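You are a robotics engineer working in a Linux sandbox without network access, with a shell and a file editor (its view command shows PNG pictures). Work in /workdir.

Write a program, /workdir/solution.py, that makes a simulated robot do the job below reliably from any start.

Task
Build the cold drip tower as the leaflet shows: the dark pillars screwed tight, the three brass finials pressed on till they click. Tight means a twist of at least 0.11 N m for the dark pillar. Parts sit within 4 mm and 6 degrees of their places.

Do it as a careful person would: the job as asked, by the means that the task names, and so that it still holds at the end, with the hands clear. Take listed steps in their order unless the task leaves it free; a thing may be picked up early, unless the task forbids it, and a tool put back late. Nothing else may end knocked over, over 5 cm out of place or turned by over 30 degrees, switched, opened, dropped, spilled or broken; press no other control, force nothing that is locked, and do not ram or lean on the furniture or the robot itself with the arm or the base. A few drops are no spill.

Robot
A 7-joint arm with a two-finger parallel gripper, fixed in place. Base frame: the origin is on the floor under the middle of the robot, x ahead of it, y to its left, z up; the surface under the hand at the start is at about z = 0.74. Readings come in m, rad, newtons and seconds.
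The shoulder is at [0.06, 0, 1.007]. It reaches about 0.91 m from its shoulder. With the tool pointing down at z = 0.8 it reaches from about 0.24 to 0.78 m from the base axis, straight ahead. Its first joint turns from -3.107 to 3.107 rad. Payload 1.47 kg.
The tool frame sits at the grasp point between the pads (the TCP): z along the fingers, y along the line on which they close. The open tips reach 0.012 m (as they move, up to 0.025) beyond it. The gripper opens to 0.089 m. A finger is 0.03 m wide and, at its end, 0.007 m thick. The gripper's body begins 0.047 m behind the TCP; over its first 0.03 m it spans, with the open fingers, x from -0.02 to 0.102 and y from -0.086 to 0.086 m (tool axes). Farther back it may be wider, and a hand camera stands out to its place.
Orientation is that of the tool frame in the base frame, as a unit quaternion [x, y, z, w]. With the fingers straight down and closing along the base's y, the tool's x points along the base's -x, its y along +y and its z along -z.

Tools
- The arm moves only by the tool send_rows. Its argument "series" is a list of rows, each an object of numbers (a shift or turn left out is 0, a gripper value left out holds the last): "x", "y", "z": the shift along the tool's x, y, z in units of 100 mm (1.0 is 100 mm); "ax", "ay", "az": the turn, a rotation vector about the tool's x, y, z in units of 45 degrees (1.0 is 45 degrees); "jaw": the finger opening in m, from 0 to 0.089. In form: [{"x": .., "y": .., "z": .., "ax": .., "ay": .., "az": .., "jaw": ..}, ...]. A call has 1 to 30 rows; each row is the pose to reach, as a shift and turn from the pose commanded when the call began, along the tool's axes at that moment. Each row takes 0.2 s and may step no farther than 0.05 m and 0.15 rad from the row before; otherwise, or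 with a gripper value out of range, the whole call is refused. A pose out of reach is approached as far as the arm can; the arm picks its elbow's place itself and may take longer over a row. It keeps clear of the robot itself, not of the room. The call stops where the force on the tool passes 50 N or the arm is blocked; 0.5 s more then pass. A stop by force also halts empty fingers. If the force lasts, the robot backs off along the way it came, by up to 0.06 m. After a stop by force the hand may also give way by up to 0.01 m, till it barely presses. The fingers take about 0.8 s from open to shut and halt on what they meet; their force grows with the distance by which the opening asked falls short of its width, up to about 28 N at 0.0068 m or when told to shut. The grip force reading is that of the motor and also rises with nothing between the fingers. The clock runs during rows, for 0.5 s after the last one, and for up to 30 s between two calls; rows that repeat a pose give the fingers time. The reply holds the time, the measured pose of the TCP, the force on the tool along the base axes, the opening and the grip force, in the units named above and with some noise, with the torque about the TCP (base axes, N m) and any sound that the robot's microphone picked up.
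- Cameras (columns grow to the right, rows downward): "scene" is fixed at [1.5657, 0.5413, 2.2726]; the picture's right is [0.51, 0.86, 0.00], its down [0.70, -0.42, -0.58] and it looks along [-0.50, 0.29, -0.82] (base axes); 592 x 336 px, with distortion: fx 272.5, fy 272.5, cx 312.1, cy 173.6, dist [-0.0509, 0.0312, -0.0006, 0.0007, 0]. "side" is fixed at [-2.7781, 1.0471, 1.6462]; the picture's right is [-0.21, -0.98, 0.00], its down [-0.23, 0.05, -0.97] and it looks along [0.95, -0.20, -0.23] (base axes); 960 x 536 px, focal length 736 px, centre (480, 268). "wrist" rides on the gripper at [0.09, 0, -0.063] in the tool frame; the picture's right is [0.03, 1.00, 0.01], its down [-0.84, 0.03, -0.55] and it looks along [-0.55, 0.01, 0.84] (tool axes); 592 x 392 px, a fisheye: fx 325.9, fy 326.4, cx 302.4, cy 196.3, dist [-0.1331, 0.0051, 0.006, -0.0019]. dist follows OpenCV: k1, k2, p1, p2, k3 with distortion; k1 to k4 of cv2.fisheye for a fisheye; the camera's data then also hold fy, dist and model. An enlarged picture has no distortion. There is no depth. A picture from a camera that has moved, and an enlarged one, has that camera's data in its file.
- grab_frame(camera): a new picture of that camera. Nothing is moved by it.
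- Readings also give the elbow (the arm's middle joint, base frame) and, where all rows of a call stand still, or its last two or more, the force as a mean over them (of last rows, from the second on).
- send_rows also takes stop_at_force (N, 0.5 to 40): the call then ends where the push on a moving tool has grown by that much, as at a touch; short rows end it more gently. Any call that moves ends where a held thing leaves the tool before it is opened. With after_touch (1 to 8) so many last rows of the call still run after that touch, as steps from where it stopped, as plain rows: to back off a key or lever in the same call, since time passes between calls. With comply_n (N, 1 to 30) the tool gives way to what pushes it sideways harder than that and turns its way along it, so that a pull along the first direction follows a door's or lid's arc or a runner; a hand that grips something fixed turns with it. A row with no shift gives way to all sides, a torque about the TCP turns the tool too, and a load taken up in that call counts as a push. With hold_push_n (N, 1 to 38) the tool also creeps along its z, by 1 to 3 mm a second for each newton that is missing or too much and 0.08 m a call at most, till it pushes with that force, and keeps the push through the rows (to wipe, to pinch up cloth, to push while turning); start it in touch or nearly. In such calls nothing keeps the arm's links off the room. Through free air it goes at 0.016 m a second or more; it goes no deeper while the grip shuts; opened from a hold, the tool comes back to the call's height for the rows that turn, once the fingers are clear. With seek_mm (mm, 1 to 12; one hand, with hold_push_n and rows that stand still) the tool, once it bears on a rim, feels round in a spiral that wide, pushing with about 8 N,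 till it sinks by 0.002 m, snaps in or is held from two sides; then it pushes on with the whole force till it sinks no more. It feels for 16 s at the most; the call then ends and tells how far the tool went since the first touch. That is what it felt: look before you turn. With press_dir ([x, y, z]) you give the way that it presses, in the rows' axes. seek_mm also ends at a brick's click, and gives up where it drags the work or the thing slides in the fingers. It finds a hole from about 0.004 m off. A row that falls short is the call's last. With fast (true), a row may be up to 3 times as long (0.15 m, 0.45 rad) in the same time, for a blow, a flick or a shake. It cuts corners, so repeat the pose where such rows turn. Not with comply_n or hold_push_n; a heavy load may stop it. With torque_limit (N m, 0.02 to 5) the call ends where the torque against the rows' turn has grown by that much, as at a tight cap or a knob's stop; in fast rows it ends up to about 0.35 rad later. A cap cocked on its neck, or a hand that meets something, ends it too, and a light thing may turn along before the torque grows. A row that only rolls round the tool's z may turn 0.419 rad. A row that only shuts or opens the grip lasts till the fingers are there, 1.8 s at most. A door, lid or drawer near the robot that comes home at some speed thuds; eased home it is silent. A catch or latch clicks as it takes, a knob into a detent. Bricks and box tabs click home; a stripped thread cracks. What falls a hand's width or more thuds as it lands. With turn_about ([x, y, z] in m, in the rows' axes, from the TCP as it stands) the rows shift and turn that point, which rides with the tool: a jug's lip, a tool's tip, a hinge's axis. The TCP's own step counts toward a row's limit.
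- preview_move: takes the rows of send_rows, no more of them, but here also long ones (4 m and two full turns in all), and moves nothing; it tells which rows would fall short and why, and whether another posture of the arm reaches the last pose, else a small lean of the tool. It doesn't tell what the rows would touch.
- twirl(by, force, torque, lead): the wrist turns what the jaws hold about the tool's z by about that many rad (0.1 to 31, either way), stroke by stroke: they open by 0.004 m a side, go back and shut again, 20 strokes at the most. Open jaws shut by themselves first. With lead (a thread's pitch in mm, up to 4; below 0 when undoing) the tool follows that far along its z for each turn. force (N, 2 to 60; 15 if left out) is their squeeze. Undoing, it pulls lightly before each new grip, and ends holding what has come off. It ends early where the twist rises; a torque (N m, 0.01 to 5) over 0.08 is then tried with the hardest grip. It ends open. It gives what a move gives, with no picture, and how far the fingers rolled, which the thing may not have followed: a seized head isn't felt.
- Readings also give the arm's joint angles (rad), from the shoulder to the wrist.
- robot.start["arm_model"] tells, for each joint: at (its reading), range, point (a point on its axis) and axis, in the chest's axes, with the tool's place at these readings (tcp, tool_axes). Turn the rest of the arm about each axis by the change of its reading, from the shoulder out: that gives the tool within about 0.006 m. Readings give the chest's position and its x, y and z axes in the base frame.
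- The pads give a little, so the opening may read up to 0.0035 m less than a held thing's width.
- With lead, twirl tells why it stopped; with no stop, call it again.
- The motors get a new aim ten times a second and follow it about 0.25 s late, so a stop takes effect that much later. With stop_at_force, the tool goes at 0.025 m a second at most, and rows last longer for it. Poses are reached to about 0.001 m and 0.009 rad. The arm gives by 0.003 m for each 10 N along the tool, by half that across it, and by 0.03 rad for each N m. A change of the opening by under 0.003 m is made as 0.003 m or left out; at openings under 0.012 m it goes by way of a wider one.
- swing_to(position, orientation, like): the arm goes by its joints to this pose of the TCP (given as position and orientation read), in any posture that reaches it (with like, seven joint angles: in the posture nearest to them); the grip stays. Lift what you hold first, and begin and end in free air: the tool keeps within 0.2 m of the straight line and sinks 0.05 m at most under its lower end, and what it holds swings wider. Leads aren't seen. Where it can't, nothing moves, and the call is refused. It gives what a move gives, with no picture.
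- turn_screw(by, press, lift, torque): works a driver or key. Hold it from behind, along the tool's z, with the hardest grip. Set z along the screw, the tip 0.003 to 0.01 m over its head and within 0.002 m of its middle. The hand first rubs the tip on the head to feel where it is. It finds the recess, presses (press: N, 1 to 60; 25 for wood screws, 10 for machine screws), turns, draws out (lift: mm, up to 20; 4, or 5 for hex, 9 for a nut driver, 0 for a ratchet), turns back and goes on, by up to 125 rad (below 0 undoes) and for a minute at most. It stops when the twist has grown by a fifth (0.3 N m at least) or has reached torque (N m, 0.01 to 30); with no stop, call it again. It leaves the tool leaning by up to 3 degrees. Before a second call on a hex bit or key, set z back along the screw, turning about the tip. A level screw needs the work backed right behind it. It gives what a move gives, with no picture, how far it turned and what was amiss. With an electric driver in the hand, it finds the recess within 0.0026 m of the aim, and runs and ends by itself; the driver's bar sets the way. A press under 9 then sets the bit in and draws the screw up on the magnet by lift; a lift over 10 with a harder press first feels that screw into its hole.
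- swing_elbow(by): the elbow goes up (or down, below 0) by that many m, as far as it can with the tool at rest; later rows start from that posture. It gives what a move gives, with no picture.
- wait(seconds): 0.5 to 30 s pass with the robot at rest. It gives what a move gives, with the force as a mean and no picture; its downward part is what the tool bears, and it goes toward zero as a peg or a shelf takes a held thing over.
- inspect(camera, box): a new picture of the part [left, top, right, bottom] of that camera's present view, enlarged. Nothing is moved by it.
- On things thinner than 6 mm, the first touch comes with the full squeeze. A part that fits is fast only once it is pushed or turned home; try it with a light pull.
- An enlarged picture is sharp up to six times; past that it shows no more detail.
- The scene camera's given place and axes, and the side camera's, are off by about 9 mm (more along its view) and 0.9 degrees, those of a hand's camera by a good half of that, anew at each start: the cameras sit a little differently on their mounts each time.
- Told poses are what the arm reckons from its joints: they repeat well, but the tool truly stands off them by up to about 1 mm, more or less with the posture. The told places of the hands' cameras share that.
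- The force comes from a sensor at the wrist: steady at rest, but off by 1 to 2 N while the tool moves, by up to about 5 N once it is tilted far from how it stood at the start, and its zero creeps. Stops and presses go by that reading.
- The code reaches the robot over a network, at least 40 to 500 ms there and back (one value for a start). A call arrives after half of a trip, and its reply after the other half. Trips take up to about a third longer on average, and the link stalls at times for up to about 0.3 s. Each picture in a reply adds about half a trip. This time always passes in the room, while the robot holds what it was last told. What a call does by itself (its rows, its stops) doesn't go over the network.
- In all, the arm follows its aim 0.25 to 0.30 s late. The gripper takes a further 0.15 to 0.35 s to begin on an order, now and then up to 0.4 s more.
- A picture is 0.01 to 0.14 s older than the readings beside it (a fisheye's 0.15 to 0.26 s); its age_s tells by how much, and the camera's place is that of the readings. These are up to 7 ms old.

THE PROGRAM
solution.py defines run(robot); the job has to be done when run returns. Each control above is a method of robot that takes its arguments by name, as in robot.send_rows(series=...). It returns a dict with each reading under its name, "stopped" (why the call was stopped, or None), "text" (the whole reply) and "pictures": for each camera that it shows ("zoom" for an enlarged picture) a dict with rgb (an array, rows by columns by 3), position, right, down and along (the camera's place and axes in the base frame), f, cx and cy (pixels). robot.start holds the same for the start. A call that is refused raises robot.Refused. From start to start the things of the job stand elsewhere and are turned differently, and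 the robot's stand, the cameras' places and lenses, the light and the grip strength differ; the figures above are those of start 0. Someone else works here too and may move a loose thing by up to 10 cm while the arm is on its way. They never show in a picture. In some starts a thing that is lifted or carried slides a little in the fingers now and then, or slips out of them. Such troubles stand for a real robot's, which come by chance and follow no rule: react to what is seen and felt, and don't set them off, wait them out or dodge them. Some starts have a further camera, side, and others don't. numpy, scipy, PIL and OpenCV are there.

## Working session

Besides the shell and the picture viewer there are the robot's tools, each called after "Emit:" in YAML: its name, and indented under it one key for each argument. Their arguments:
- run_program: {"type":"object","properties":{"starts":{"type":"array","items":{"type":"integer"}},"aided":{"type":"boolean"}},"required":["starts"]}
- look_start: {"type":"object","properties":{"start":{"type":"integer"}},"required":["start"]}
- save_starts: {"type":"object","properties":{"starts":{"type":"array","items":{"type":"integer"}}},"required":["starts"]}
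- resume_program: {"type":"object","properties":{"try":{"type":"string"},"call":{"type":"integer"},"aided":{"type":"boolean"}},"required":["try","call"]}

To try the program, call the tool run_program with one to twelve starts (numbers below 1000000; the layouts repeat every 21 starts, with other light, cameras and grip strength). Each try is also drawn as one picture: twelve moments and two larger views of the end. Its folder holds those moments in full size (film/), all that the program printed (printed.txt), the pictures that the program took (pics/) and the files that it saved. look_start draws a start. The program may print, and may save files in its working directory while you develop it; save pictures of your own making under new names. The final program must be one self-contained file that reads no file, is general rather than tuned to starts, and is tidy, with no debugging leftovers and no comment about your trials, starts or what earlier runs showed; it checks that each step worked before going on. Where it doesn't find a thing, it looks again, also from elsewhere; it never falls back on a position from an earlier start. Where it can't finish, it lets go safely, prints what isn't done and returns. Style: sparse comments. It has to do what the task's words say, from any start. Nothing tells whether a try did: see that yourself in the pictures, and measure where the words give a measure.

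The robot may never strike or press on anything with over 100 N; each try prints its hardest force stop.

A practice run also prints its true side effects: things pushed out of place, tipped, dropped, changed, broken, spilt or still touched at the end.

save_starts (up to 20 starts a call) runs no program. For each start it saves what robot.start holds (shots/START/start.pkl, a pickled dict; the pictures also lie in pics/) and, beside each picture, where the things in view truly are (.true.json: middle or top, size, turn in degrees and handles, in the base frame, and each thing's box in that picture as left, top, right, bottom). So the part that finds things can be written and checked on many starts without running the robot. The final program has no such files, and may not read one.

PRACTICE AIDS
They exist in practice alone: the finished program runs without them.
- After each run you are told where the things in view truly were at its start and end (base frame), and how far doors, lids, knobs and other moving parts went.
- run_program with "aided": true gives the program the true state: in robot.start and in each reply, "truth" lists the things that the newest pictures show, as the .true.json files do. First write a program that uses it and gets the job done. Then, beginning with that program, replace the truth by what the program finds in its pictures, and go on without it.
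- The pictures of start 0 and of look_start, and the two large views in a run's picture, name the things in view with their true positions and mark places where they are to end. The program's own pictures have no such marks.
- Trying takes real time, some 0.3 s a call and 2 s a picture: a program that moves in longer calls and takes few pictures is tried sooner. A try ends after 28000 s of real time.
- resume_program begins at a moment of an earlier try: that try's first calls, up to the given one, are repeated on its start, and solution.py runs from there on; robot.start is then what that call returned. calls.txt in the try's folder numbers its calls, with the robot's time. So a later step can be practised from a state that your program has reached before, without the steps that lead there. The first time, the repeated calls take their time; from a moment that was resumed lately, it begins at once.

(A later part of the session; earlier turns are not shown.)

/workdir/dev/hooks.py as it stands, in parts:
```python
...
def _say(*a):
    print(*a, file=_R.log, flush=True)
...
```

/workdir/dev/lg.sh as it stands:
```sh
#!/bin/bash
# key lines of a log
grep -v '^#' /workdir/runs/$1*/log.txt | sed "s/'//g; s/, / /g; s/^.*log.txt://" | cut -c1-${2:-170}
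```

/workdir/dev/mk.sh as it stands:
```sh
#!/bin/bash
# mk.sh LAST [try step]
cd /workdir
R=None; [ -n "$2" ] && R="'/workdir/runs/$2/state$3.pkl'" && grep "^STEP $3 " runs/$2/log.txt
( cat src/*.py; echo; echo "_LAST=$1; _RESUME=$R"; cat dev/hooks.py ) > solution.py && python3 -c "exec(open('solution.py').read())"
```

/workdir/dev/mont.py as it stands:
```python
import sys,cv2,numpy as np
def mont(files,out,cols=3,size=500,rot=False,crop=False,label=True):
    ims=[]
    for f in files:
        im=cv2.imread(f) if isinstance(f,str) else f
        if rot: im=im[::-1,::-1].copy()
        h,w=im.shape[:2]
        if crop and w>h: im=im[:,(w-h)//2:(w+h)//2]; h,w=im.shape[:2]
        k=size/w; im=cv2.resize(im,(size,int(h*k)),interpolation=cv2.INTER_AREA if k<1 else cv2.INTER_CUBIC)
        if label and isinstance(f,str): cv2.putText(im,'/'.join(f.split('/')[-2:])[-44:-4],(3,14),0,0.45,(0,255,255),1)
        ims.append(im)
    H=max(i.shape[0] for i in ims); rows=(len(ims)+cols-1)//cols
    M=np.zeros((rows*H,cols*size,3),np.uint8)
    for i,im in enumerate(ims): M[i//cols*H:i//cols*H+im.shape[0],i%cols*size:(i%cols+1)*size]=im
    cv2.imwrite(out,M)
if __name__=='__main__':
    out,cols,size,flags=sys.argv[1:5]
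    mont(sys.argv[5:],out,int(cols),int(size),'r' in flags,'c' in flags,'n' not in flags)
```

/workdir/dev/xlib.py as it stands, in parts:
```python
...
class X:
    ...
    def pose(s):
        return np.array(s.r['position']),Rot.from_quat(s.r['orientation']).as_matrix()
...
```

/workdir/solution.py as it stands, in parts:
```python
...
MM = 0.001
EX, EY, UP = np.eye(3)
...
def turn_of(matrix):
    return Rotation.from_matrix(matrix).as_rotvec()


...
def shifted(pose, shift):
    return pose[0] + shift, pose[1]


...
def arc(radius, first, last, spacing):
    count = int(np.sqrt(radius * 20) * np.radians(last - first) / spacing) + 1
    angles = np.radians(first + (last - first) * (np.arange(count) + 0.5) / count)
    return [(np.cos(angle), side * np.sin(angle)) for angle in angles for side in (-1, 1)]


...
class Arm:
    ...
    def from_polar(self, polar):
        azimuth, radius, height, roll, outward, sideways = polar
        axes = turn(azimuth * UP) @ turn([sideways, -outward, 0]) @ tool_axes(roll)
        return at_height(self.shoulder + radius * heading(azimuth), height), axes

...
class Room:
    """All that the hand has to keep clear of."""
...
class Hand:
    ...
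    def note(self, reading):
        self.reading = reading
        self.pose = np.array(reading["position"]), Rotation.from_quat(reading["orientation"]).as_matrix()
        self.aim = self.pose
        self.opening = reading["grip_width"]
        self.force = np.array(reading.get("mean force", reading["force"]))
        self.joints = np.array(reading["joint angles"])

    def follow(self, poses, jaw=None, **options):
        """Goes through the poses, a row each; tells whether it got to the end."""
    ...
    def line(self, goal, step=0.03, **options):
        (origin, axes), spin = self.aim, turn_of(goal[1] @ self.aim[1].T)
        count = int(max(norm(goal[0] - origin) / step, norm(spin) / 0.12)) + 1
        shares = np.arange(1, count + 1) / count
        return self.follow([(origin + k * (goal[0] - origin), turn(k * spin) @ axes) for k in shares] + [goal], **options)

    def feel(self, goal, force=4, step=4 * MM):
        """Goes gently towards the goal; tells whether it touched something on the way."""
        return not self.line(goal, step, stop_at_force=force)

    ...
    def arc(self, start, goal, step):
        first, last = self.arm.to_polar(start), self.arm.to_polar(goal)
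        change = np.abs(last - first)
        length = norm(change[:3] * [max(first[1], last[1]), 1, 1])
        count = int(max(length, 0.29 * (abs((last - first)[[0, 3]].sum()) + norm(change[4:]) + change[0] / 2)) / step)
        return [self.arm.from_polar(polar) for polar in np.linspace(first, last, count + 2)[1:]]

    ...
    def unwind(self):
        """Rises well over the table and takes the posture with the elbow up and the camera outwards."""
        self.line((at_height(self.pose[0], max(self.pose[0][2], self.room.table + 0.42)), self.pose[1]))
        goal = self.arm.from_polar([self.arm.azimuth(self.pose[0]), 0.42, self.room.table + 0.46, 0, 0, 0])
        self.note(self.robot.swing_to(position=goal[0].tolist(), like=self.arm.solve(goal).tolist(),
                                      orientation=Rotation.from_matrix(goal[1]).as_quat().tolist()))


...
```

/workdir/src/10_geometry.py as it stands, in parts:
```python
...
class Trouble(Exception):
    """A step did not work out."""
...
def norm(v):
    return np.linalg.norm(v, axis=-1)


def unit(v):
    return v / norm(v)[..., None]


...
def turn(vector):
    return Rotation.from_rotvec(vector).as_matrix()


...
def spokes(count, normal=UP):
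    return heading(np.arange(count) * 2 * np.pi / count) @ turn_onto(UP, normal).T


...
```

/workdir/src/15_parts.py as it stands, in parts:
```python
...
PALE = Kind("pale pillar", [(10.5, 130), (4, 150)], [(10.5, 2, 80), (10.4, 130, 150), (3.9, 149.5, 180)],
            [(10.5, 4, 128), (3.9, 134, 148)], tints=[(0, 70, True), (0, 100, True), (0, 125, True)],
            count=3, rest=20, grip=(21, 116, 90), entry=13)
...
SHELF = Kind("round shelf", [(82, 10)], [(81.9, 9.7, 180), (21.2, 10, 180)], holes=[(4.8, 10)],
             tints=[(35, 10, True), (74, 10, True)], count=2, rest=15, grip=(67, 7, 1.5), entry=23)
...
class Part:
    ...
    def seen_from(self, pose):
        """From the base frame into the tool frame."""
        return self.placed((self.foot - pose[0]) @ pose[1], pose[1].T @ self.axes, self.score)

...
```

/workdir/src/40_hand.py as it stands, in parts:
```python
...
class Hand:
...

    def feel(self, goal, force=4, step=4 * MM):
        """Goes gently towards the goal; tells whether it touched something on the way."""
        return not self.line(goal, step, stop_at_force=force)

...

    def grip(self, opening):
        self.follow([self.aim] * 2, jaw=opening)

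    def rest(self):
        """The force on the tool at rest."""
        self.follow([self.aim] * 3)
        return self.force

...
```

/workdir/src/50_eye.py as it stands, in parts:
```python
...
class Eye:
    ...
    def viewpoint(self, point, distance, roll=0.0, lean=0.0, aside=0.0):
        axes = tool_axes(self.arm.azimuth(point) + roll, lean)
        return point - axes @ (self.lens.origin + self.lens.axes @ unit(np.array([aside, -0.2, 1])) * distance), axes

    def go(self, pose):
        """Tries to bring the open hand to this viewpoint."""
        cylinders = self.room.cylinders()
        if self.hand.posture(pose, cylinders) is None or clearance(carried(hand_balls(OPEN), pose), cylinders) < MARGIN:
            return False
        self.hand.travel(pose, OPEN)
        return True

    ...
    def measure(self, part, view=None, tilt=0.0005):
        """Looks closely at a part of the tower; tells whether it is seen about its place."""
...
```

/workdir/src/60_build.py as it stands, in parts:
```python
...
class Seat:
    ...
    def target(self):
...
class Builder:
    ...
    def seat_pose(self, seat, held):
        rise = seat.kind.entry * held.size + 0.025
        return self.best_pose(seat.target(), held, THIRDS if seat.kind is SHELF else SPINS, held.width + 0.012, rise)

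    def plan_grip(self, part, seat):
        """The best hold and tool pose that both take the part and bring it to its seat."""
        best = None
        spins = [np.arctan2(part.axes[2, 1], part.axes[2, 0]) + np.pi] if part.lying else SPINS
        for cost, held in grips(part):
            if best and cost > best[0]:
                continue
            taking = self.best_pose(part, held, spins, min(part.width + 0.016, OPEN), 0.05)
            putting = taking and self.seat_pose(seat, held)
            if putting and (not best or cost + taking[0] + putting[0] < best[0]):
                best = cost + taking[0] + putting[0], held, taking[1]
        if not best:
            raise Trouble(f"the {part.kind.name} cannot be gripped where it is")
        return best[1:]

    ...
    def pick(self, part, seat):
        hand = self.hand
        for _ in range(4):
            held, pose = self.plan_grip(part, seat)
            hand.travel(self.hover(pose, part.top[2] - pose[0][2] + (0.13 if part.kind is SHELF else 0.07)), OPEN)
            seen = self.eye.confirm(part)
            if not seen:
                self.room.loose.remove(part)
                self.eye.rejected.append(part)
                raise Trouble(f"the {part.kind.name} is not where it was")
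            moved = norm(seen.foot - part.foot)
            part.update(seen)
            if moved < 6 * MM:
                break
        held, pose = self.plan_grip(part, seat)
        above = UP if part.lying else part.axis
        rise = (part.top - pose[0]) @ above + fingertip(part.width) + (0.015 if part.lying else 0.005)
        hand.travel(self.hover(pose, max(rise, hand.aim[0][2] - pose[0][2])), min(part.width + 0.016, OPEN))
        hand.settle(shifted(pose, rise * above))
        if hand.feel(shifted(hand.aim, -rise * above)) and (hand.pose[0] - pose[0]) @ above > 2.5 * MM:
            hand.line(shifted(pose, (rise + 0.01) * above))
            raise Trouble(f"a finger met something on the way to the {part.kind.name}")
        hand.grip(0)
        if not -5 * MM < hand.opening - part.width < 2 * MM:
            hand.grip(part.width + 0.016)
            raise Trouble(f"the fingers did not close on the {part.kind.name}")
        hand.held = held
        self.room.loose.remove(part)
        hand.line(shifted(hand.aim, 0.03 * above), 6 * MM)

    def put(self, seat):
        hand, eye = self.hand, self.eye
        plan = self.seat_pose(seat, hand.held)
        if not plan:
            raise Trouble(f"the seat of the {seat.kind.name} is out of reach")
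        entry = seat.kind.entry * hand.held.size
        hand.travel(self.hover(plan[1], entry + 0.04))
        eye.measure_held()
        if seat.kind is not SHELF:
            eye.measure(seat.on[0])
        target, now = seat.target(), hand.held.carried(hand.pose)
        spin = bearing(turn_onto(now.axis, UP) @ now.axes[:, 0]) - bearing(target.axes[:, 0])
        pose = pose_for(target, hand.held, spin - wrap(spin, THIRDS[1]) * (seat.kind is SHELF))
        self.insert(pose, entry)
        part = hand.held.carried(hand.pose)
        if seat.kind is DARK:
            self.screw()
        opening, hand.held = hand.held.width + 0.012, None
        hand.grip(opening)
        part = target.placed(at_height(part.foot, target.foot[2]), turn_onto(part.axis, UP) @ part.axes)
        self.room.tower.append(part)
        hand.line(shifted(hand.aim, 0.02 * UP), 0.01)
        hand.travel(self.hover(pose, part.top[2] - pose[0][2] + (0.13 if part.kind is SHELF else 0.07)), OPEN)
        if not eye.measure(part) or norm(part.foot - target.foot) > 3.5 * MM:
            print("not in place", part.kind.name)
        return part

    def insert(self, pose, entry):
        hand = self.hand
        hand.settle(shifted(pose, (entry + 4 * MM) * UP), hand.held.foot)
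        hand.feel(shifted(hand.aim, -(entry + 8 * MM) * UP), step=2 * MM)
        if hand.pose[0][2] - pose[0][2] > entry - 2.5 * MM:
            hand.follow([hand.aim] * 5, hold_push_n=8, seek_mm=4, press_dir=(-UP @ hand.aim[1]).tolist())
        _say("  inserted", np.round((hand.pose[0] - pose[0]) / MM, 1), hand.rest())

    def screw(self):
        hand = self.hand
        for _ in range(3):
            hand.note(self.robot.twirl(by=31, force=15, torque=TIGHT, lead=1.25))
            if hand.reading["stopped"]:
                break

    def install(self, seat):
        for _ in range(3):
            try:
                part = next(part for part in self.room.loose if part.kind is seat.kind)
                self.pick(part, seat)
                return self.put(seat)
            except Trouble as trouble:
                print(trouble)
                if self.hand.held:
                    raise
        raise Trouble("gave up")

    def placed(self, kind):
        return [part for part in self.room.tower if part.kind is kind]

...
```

View /tmp/a.png

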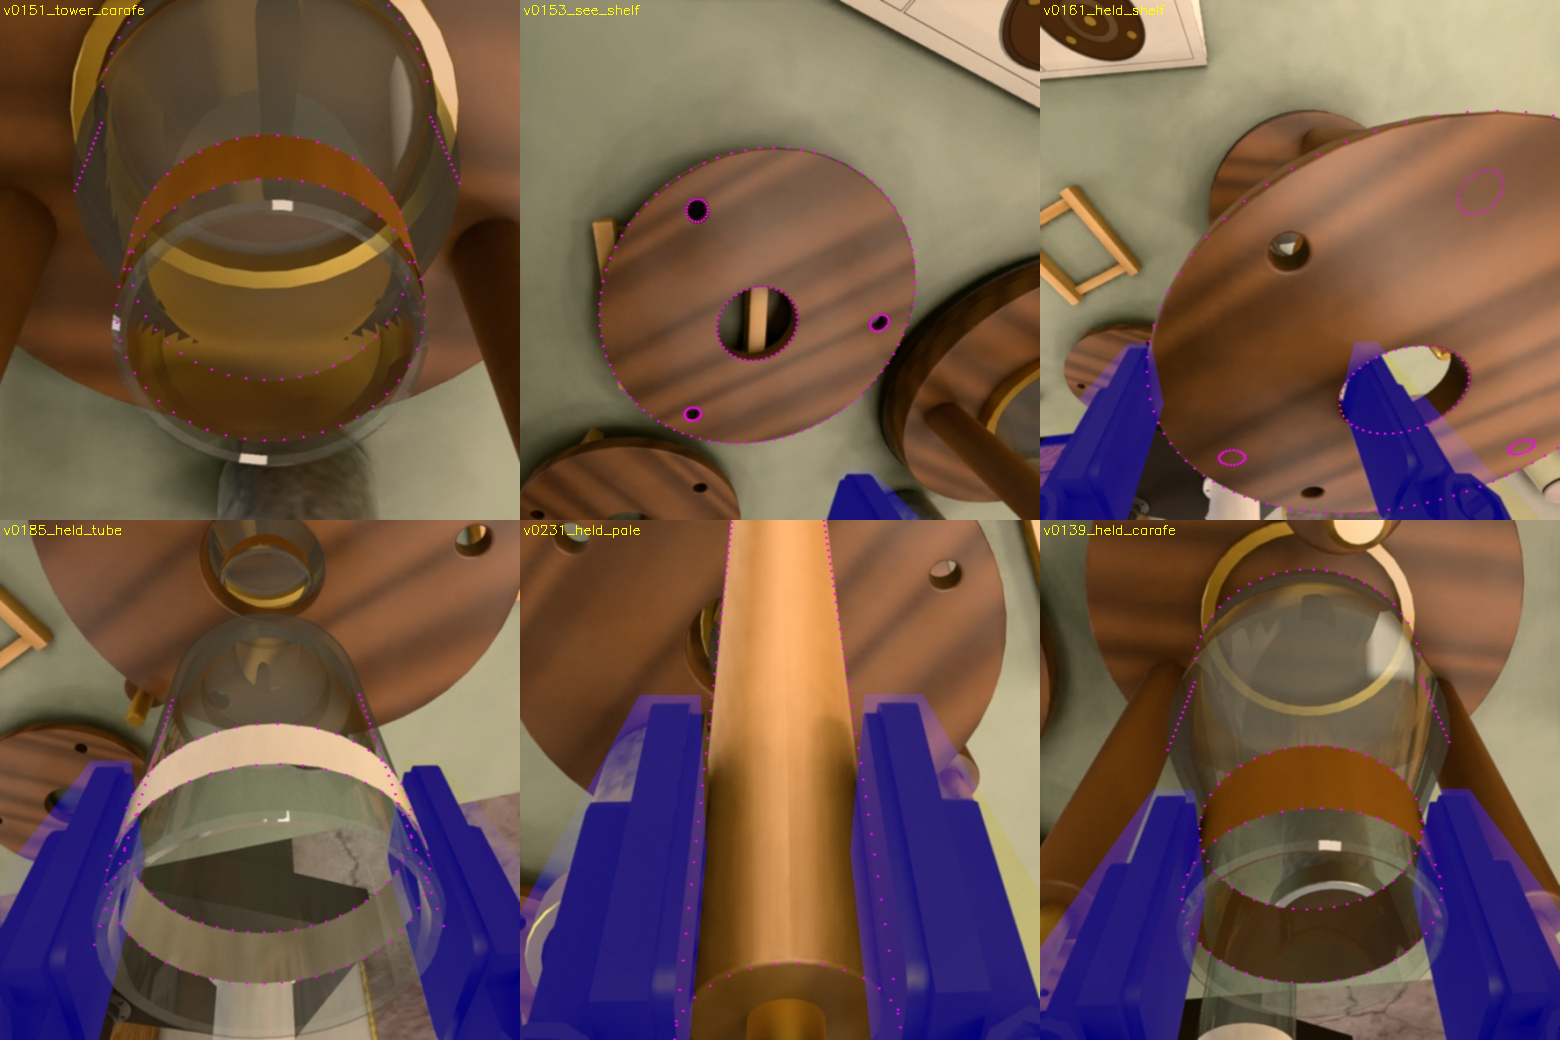

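```bash
cd /workdir && cat > /tmp/x.py <<'E'
def run(robot):
    h=Hand(robot,Room()); h.unwind(); f=lambda v:' '.join('%5.2f'%x for x in v)
    def err(g): return f((h.pose[0]-g[0])*1e3)+' | '+f(turn_of(h.pose[1]@g[1].T)*1e3)+' t%.1f'%h.reading['time_s']
    out=open('o.txt','w')
    g=h.arm.from_polar([0.2,0.5,1.05,0,0,0]); h.follow(h.arc(h.aim,g,0.04)); print('arrive',err(g),file=out)
    g=shifted(g,-0.04*UP); h.line(g); print('down  ',err(g),file=out)
    for i in range(5): h.follow([g]*2); print('rest  ',err(g),file=out)
    for d in (0.3,0.6,0.9,1.2,0.9,0.6,0.3,0): h.line(shifted(g,d*MM*EX)); print('x %.1f '%d,err(g),file=out)
    for d in (0.3,0.6,0.9,1.2,0.9,0.6,0.3,0): h.line(shifted(g,d*MM*EY)); print('y %.1f '%d,err(g),file=out)
    for i in range(5): g=shifted(g,-0.003*UP); h.feel(g,step=0.001); print('feel  ',err(g),file=out)
    for i in range(3): h.note(robot.wait(seconds=3)); print('wait  ',err(g),file=out)
E
cat src/[1-4]*.py /tmp/x.py > solution.py
```

```text
(no output)
```

Emit:
run_program:
  starts: [3]
  aided: true

```text
start 3: the program ran to its end; ended at 51 s after 33 calls; force stops 0; side effects: none; picture: runs/014_start3/film.png
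truly, at the start (base frame, m): tower base middle [0.601, 0.195, 0.768], turned -63.0 degrees; glass carafe middle [0.488, -0.093, 0.799], turned -4.0 degrees; round shelf middle [0.304, 0.271, 0.77], turned -87.0 degrees; round shelf middle [0.476, 0.362, 0.77], turned -7.0 degrees; glass tube middle [0.357, 0.091, 0.795], turned -173.0 degrees; coffee basket middle [0.485, 0.112, 0.787], turned 30.0 degrees; pale pillar middle [0.723, 0.031, 0.852], turned -143.0 degrees; pale pillar middle [0.74, -0.003, 0.852], turned 57.0 degrees; pale pillar middle [0.807, -0.063, 0.852], turned -152.0 degrees; brass drip cup middle [0.82, -0.137, 0.802], turned -23.0 degrees; glass globe middle [0.093, 0.408, 0.805], turned 148.0 degrees; globe cover middle [0.249, 0.524, 0.767], turned 25.0 degrees; dark pillar middle [0.658, 0.01, 0.836], turned -87.0 degrees; dark pillar middle [0.699, -0.04, 0.836], turned -19.0 degrees; dark pillar middle [0.74, -0.09, 0.836], turned -122.0 degrees; brass finial middle [0.179, 0.394, 0.759], turned -60.0 degrees
truly, at the end (base frame, m): tower base middle [0.601, 0.195, 0.768], turned -63.0 degrees; glass carafe middle [0.488, -0.093, 0.799], turned -4.0 degrees; round shelf middle [0.304, 0.271, 0.77], turned -87.0 degrees; round shelf middle [0.476, 0.362, 0.77], turned -7.0 degrees; glass tube middle [0.357, 0.091, 0.795], turned -173.0 degrees; coffee basket middle [0.485, 0.112, 0.787], turned 30.0 degrees; pale pillar middle [0.723, 0.031, 0.852], turned -143.0 degrees; pale pillar middle [0.74, -0.003, 0.852], turned 57.0 degrees; pale pillar middle [0.807, -0.063, 0.852], turned -152.0 degrees; brass drip cup middle [0.82, -0.137, 0.802], turned -23.0 degrees; glass globe middle [0.093, 0.408, 0.805], turned 148.0 degrees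; globe cover middle [0.249, 0.524, 0.767], turned 25.0 degrees; dark pillar middle [0.658, 0.01, 0.836], turned -87.0 degrees; dark pillar middle [0.699, -0.04, 0.836], turned -19.0 degrees; dark pillar middle [0.74, -0.09, 0.836], turned -122.0 degrees; brass finial middle [0.179, 0.394, 0.759], turned -60.0 degrees
```

```bash
cd /workdir && cat runs/014*/o.txt
```

```text
arrive  0.07 -0.43 -0.20 |  2.19 -1.79 -1.66 t7.5
down    0.27 -0.53  0.70 |  2.19 -1.79 -1.66 t8.9
rest    0.27 -0.53  0.70 |  2.19 -1.79 -1.66 t10.0
rest    0.27 -0.53  0.70 |  2.19 -1.79 -1.66 t11.1
rest    0.27 -0.53  0.70 |  2.19 -1.79 -1.66 t12.2
rest    0.27 -0.53  0.70 |  2.19 -1.79 -1.66 t13.3
rest    0.27 -0.53  0.70 |  2.19 -1.79 -1.66 t14.4
x 0.3   0.27 -0.53  0.70 |  2.19 -1.79 -1.66 t15.5
x 0.6   0.97  0.07  0.40 |  2.19 -1.79 -1.66 t16.6
x 0.9   0.97  0.07  0.50 |  2.19 -1.79 -1.66 t17.8
x 1.2   1.67 -0.83  0.60 |  2.19 -1.79 -1.66 t19.0
x 0.9   1.67 -0.73  0.60 |  2.19 -1.79 -1.66 t20.1
x 0.6   0.87  0.17  0.90 |  2.19 -1.79 -1.66 t21.3
x 0.3   0.87 -0.03  0.80 |  2.19 -1.79 -1.66 t22.4
x 0.0   0.27 -0.53  0.70 |  2.19 -1.79 -1.66 t23.5
y 0.3   0.27 -0.43  0.70 |  2.19 -1.79 -1.66 t24.6
y 0.6   0.57  0.97  0.80 |  2.19 -1.79 -1.66 t25.7
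y 0.9   0.47  0.87  0.80 |  2.19 -1.79 -1.66 t26.8
y 1.2   0.47  0.87  0.80 |  2.19 -1.79 -1.66 t27.9
y 0.9   0.57  0.77  0.80 |  2.19 -1.79 -1.66 t29.0
y 0.6   0.47  0.87  0.80 |  2.19 -1.79 -1.66 t30.2
y 0.3   0.27 -0.93  0.80 |  2.19 -1.79 -1.66 t31.3
y 0.0   0.27 -0.73  0.70 |  2.19 -1.79 -1.66 t32.4
feel    0.37 -0.53  0.60 |  2.19 -1.79 -1.66 t33.9
feel    0.67 -0.53  0.30 |  2.19 -1.79 -1.66 t35.4
feel    0.27 -0.43  0.50 |  2.19 -1.79 -1.66 t36.9
feel    0.67 -0.63  0.40 |  2.19 -1.79 -1.66 t38.6
feel    0.87 -0.43  0.70 |  2.19 -1.79 -1.66 t40.4
wait    0.87 -0.43  0.90 |  2.19 -1.79 -1.66 t44.0
wait    0.87 -0.43  0.80 |  2.19 -1.79 -1.66 t47.7
wait    0.87 -0.43  0.90 |  2.19 -1.79 -1.66 t51.4
```

```bash
cd /workdir && python3 - <<'E'
s=open('src/40_hand.py').read()
a=s.index("    def feel("); b=s.index("    def grip(")
s=s[:a]+'''    def feel(self, shift, force=4, step=4 * MM):
        """Shifts gently; tells whether it touched something on the way."""
        start, way = self.aim, unit(shift)
        touched = not self.line(shifted(start, shift), step, stop_at_force=force)
        if touched:
            self.aim = shifted(start, (self.pose[0] - start[0]) @ way * way)
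        return touched

    def settle(self, goal, point=np.zeros(3)):
        """Goes to the goal and trims the pose until this point of the tool frame is in place."""
        self.line(goal)
        for gain in (0.8, 0.6, 0.5):
            error = goal[0] + goal[1] @ point - self.pose[0] - self.pose[1] @ point
            skew = turn_of(goal[1] @ self.pose[1].T)
            if norm(error[:2]) < 0.5 * MM and abs(error[2]) < 1.2 * MM and norm(skew) < 0.008:
                break
            axes = turn(gain * skew * (norm(skew) > 0.005)) @ self.aim[1]
            self.line((self.aim[0] + gain * error + (self.aim[1] - axes) @ point, axes))

'''+s[b:]
open('src/40_hand.py','w').write(s)
s=open('src/60_build.py').read()
s=s.replace("hand.feel(shifted(hand.aim, -rise * above))","hand.feel(-rise * above)")
s=s.replace("hand.held = held\n","hand.held = part.seen_from(pose)\n")
s=s.replace("putting = taking and self.seat_pose(seat, held)","putting = taking and self.seat_pose(seat, part.seen_from(taking[1]))")
a=s.index("    def insert("); b=s.index("    def screw(")
s=s[:a]+'''    def insert(self, pose, entry):
        hand = self.hand
        hand.settle(shifted(pose, (entry + 4 * MM) * UP), hand.held.foot)
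        start = hand.aim
        for offset in np.vstack([np.zeros(3), 1.2 * MM * spokes(5)]):
            if offset.any():
                hand.follow([shifted(hand.aim, 3 * MM * UP), shifted(start, offset), shifted(start, offset)])
            hand.feel(-(entry + 8 * MM) * UP, step=2 * MM)
            short = hand.pose[0][2] - pose[0][2]
            _say("  inserted", np.round((hand.pose[0] - pose[0]) / MM, 1), hand.rest())
            if short < entry - 2.5 * MM:
                return
        hand.line(start)
        raise Trouble("it does not go in")

'''+s[b:]
s=s.replace('''                self.pick(part, seat)
''','''                if seat.kind is SHELF:
                    self.check_studs(seat)
                self.pick(part, seat)
''')
s=s.replace('''    def placed(self''','''    def check_studs(self, seat):
        if any(self.eye.go(self.eye.viewpoint(seat.target().foot, 0.2, lean=lean)) for lean in (0, 0.2, 0.4)):
            for pillar in seat.on:
                self.eye.measure(pillar, tilt=0.015 if pillar.kind is PALE else 0.002)

    def placed(self''')
s=s.replace('print("not in place", part.kind.name)','raise RuntimeError("not in place")')
open('src/60_build.py','w').write(s)
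E
dev/mk.sh 20 013_start3 5
```

```text
STEP 5 round shelf after call 151 cpu 47
```

Emit:
resume_program:
  try: "013_start3"
  call: 151

```text
start 3: the program ran to its end; ended at 896 s after 199 calls; force stops 0; side effects: drip shelf is still touched; drip finial is still touched; picture: runs/015_start3/film.png
truly, at the start (base frame, m): tower base middle [0.601, 0.195, 0.768], turned -63.0 degrees; glass carafe middle [0.488, -0.093, 0.799], turned -4.0 degrees; round shelf middle [0.304, 0.271, 0.77], turned -87.0 degrees; round shelf middle [0.476, 0.362, 0.77], turned -7.0 degrees; glass tube middle [0.357, 0.091, 0.795], turned -173.0 degrees; coffee basket middle [0.485, 0.112, 0.787], turned 30.0 degrees; pale pillar middle [0.723, 0.031, 0.852], turned -143.0 degrees; pale pillar middle [0.74, -0.003, 0.852], turned 57.0 degrees; pale pillar middle [0.807, -0.063, 0.852], turned -152.0 degrees; brass drip cup middle [0.82, -0.137, 0.802], turned -23.0 degrees; glass globe middle [0.093, 0.408, 0.805], turned 148.0 degrees; globe cover middle [0.249, 0.524, 0.767], turned 25.0 degrees; dark pillar middle [0.658, 0.01, 0.836], turned -87.0 degrees; dark pillar middle [0.699, -0.04, 0.836], turned -19.0 degrees; dark pillar middle [0.74, -0.09, 0.836], turned -122.0 degrees; brass finial middle [0.179, 0.394, 0.759], turned -60.0 degrees
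truly, at the end (base frame, m): tower base middle [0.601, 0.194, 0.768], turned -63.0 degrees; glass carafe middle [0.601, 0.194, 0.829], turned 36.0 degrees; round shelf middle [0.599, 0.194, 1.052], turned -62.0 degrees; round shelf middle [0.6, 0.194, 0.901], turned -63.0 degrees; glass tube middle [0.601, 0.193, 0.94], turned -173.0 degrees; coffee basket middle [0.602, 0.192, 0.959], turned 171.0 degrees; pale pillar middle [0.539, 0.232, 0.988], turned -51.0 degrees; pale pillar middle [0.597, 0.123, 0.988], turned 68.0 degrees; pale pillar middle [0.662, 0.227, 0.988], turned -119.0 degrees; brass drip cup middle [0.82, -0.137, 0.802], turned -23.0 degrees; glass globe middle [0.093, 0.408, 0.805], turned 148.0 degrees; globe cover middle [0.249, 0.524, 0.767], turned 25.0 degrees; dark pillar middle [0.664, 0.227, 0.845], turned -58.0 degrees; dark pillar middle [0.541, 0.233, 0.845], turned -31.0 degrees; dark pillar middle [0.597, 0.123, 0.845], turned -126.0 degrees; brass finial middle [0.179, 0.394, 0.759], turned -60.0 degrees
it does not go in
Traceback (most recent call last):
  File "solution.py", line 1325, in run
    _run(_R); _say('END', _R.n)
    ~~~~^^^^
  File "solution.py", line 1239, in run
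    Builder(robot).build()
    ~~~~~~~~~~~~~~~~~~~~^^
  File "solution.py", line 1235, in build
    self.install(seat)
    ~~~~~~~~~~~~^^^^^^
  File "solution.py", line 1308, in _inst
    return _install(s, seat)
  File "solution.py", line 1205, in install
    return self.put(seat)
           ~~~~~~~~^^^^^^
  File "solution.py", line 1162, in put
    self.insert(pose, entry)
    ~~~~~~~~~~~^^^^^^^^^^^^^
  File "solution.py", line 1189, in insert
    raise Trouble("it does not go in")
<run_path>.Trouble: it does not go in
```

```bash
cd /workdir && dev/lg.sh 015 | grep -v '^    \|File'
```

```text
STEP 5 round shelf after call 151 cpu 0
  measure 153 dark True 0.68 [662.6,226.9,767.7] moved [-1.0,-0.3,0.0] axis [0.001,0.001] spin 19.9
  measure 154 dark True 0.95 [540.0,232.5,767.7] moved [-0.1,-0.3,0.0] axis [-0.0,0.001] spin 29.9
  measure 155 dark True 0.93 [596.8,123.0,767.8] moved [0.1,-0.2,0.0] axis [0.0,0.001] spin 9.9
  confirm 157 shelf (0.98 [475.6,362.2,769.2] moved [0.1,0.1,0.0] axis [0.001,0.006,1.0])
  held 166 shelf 0.87 foot moved [-0.2,0.1,0.6] turned [-0.001,-0.0,0.006]
  inserted [0.1 0.  0.2] [-0.09  0.06 -0.77]
  measure 176 shelf True 0.91 [599.6,193.4,895.1] moved [-0.4,-0.9,0.0] axis [0.0,0.0] spin 27.0
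STEP 6 glass tube after call 176 cpu 2
  confirm 178 tube (0.74 [356.5,91.2,794.2] moved [-0.4,0.6,0.0] axis [0.001,0.0,1.0])
  held 186 tube 0.84 foot moved [0.2,0.2,-0.2] turned [-0.001,-0.002,-0.0]
  measure 187 shelf True 0.87 [600.0,193.7,895.1] moved [0.4,0.2,0.0] axis [0.0,0.0] spin 27.1
  inserted [ 0.2 -0.4 -2.8] [-0.17 -0.02  1.49]
  measure 198 tube True 0.62 [601.3,193.8,896.1] moved [1.2,0.2,-0.0] axis [-0.0,-0.0] spin 0.3
STEP 7 coffee basket after call 198 cpu 3
  confirm 200 basket (0.84 [485.3,112.8,786.1] moved [0.6,0.4,0.0] axis [-0.0,0.0,1.0])
  held 208 basket 0.78 foot moved [-0.2,0.2,-0.5] turned [-0.001,-0.004,0.0]
  measure 209 tube True 0.81 [601.2,193.2,896.1] moved [-0.0,-0.5,-0.0] axis [-0.0,-0.0] spin 0.3
  inserted [ 0.7 -0.6 -2.2] [0.07 0.35 0.62]
  measure 219 basket True 0.52 [602.9,192.5,923.1] moved [1.4,0.1,-0.0] axis [-0.0,-0.0] spin 140.3
STEP 8 pale pillar after call 219 cpu 6
  confirm 221 pale (0.94 [806.5,-62.5,850.8] moved [-0.2,0.2,0.0] axis [-0.001,0.001,1.0])
  held 231 pale 0.99 foot moved [0.7,-0.3,-0.1] turned [0.005,-0.007,-0.0]
  measure 232 shelf True 0.98 [599.5,193.5,895.1] moved [-0.5,-0.2,-0.0] axis [0.0,0.0] spin 26.7
  inserted [0.6 1.  0.7] [0.17 1.01 0.25]
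  measure 243 pale True 0.95 [663.2,226.7,905.8] moved [-0.5,-0.2,0.0] axis [-0.0,0.0] spin 30.7
STEP 9 pale pillar after call 243 cpu 8
  confirm 245 pale (0.69 [723.0,30.8,850.8] moved [0.2,0.4,0.0] axis [0.0,0.0,1.0])
  held 255 pale 1.0 foot moved [0.5,0.4,-0.9] turned [0.0,0.002,-0.0]
  measure 256 shelf True 0.97 [599.8,193.2,895.1] moved [0.3,-0.4,-0.0] axis [0.0,0.0] spin 26.5
  inserted [0.3 0.6 1.1] [-0.26  0.17  0.48]
  measure 265 pale True 0.97 [539.4,232.2,905.8] moved [-1.0,-0.4,0.0] axis [-0.0,0.0] spin 90.5
STEP 10 pale pillar after call 265 cpu 10
  confirm 267 pale (0.87 [739.6,-2.5,850.8] moved [-0.2,-0.1,0.0] axis [-0.001,0.001,1.0])
  held 276 pale 0.98 foot moved [0.7,0.4,0.1] turned [-0.001,0.004,0.0]
  measure 277 shelf True 0.89 [599.9,193.8,895.1] moved [0.1,0.6,0.0] axis [0.0,0.0] spin 27.5
  inserted [-0.   0.6  0.3] [0.02 0.33 0.44]
  measure 288 pale True 0.97 [596.5,122.5,905.9] moved [-0.4,-0.1,0.0] axis [-0.0,0.0] spin 10.3
STEP 11 round shelf after call 288 cpu 11
  measure 290 pale True 0.61 [658.2,225.0,905.9] moved [-5.1,-1.7,0.0] axis [0.014,0.005] spin 30.7
  measure 291 pale True 0.96 [539.9,232.1,905.9] moved [0.5,-0.1,0.0] axis [-0.002,0.002] spin 90.5
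  measure 292 pale True 0.97 [596.7,122.5,905.9] moved [0.2,-0.0,0.0] axis [-0.0,-0.001] spin 10.3
  confirm 294 shelf (0.98 [303.9,270.0,768.9] moved [0.3,0.2,-0.1] axis [0.005,0.004,1.0])
  held 304 shelf 0.96 foot moved [-0.6,-0.0,-0.6] turned [0.001,0.001,-0.004]
  inserted [-0.4 -0.2  1.1] [ 0.36  0.6  -0.01]
  measure 314 shelf True 0.78 [598.9,193.5,1046.1] moved [0.4,0.1,0.0] axis [0.0,0.0] spin 27.5
STEP 12 brass finial after call 314 cpu 13
  confirm 316 finial (0.98 [365.7,590.9,757.8] moved [2.0,-2.1,0.0] axis [-0.288,0.955,0.071])
  held 327 finial 1.0 foot moved [15.7,-0.5,-8.8] turned [0.0,0.249,0.0]
  measure 328 shelf True 0.79 [599.4,192.5,1046.1] moved [0.5,-1.0,0.0] axis [0.0,0.0] spin 28.0
  inserted [ 0.9 -0.1 14.7] [1.12 0.39 1.87]
  inserted [ 2.   1.3 14.7] [0.88 0.32 2.35]
  inserted [ 0.8  2.  14.7] [1.13 0.03 2.61]
  inserted [-1.5  1.9 15. ] [1.18 0.1  2.66]
  inserted [-1.5  1.7 15.2] [1.24 0.26 2.94]
  inserted [-0.7  1.7 14.8] [1.2  0.66 2.74]
  TROUBLE 350 it does not go in
Traceback (most recent call last):
<run_path>.Trouble: it does not go in
```

```bash
cd /workdir/runs/015_start3 && python3 ../../dev/mont.py /tmp/a.png 4 420 - v0290* v0316* v0327* v0328* v0198* v0219* v0304* v0314*; grep '^#3[12]' log.txt | sed -n '4,22p' | cut -c1-180
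```

```text
#313 834s put>travel 6  p[650.0,174.5,1106.9] F[-0.1,0.2,0.4] T[-0.03,0.0,0.0] w88.3 q[0.2,0.7,0.1,0.7,-0.1,1.8,-0.9] 
#315 841s pick>travel 26  p[359.5,599.9,827.7] F[0.4,0.6,-0.2] T[-0.05,-0.02,0.0] w88.3 q[0.9,0.9,0.3,1.2,-0.3,1.1,-0.7] 
#317 845s pick>travel 6  p[362.0,597.8,827.7] F[-0.0,0.4,0.0] T[-0.06,-0.01,0.0] w36.0 q[0.9,0.9,0.3,1.2,-0.3,1.1,-0.6] 
#318 846s pick>settle 3  p[362.1,597.8,797.3] F[0.4,0.2,0.2] T[-0.03,0.06,0.0] w36.0 q[0.9,0.9,0.3,1.2,-0.3,1.1,-0.6] 
#319 847s pick>settle 2  p[362.8,598.8,798.8] F[0.3,0.2,0.1] T[-0.03,0.03,0.0] w36.0 q[0.9,0.9,0.3,1.2,-0.3,1.1,-0.6] 
#320 848s pick>settle 2  p[362.9,598.7,798.9] F[0.3,0.2,0.0] T[-0.02,0.04,0.0] w36.0 q[0.9,0.9,0.3,1.2,-0.3,1.1,-0.6] 
#321 849s pick>settle 2  p[363.7,599.5,799.1] F[0.1,0.1,0.1] T[-0.03,0.01,0.0] w36.0 q[0.9,0.9,0.3,1.2,-0.3,1.1,-0.6] 
#322 852s pick>feel 8 {'stop_at_force': 4} p[363.5,599.5,774.5] F[0.2,0.2,0.3] T[-0.03,0.02,0.0] w36.0 q[0.9,0.9,0.3,1.2,-0.3,1.0,-0.6] 
#323 854s pick>grip 2  p[363.4,599.5,774.6] F[0.2,0.3,0.4] T[-0.04,0.01,0.0] w20.3 q[0.9,0.9,0.3,1.2,-0.3,1.0,-0.6] 
#324 856s pick 7  p[363.6,599.6,805.5] F[0.0,0.4,-0.2] T[-0.07,0.0,0.0] w20.3 q[0.9,0.9,0.3,1.2,-0.3,1.1,-0.6] 
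#325 863s put>travel 30  p[614.1,339.1,1073.9] F[0.4,0.4,-0.4] T[-0.03,0.05,-0.06] w20.3 q[1.2,0.8,-0.5,1.1,-0.8,1.5,1.3] 
#326 866s put>travel 11  p[655.8,241.8,1129.9] F[0.5,0.2,-0.2] T[-0.01,0.04,-0.06] w20.3 q[1.2,0.8,-0.7,1.2,-1.0,1.5,1.8] 
#329 868s put>insert>settle 4  p[660.5,232.1,1087.4] F[0.0,0.7,10.7] T[-0.13,-0.04,-0.06] w20.3 q[1.1,0.8,-0.7,1.2,-0.8,1.5,1.8] 
```

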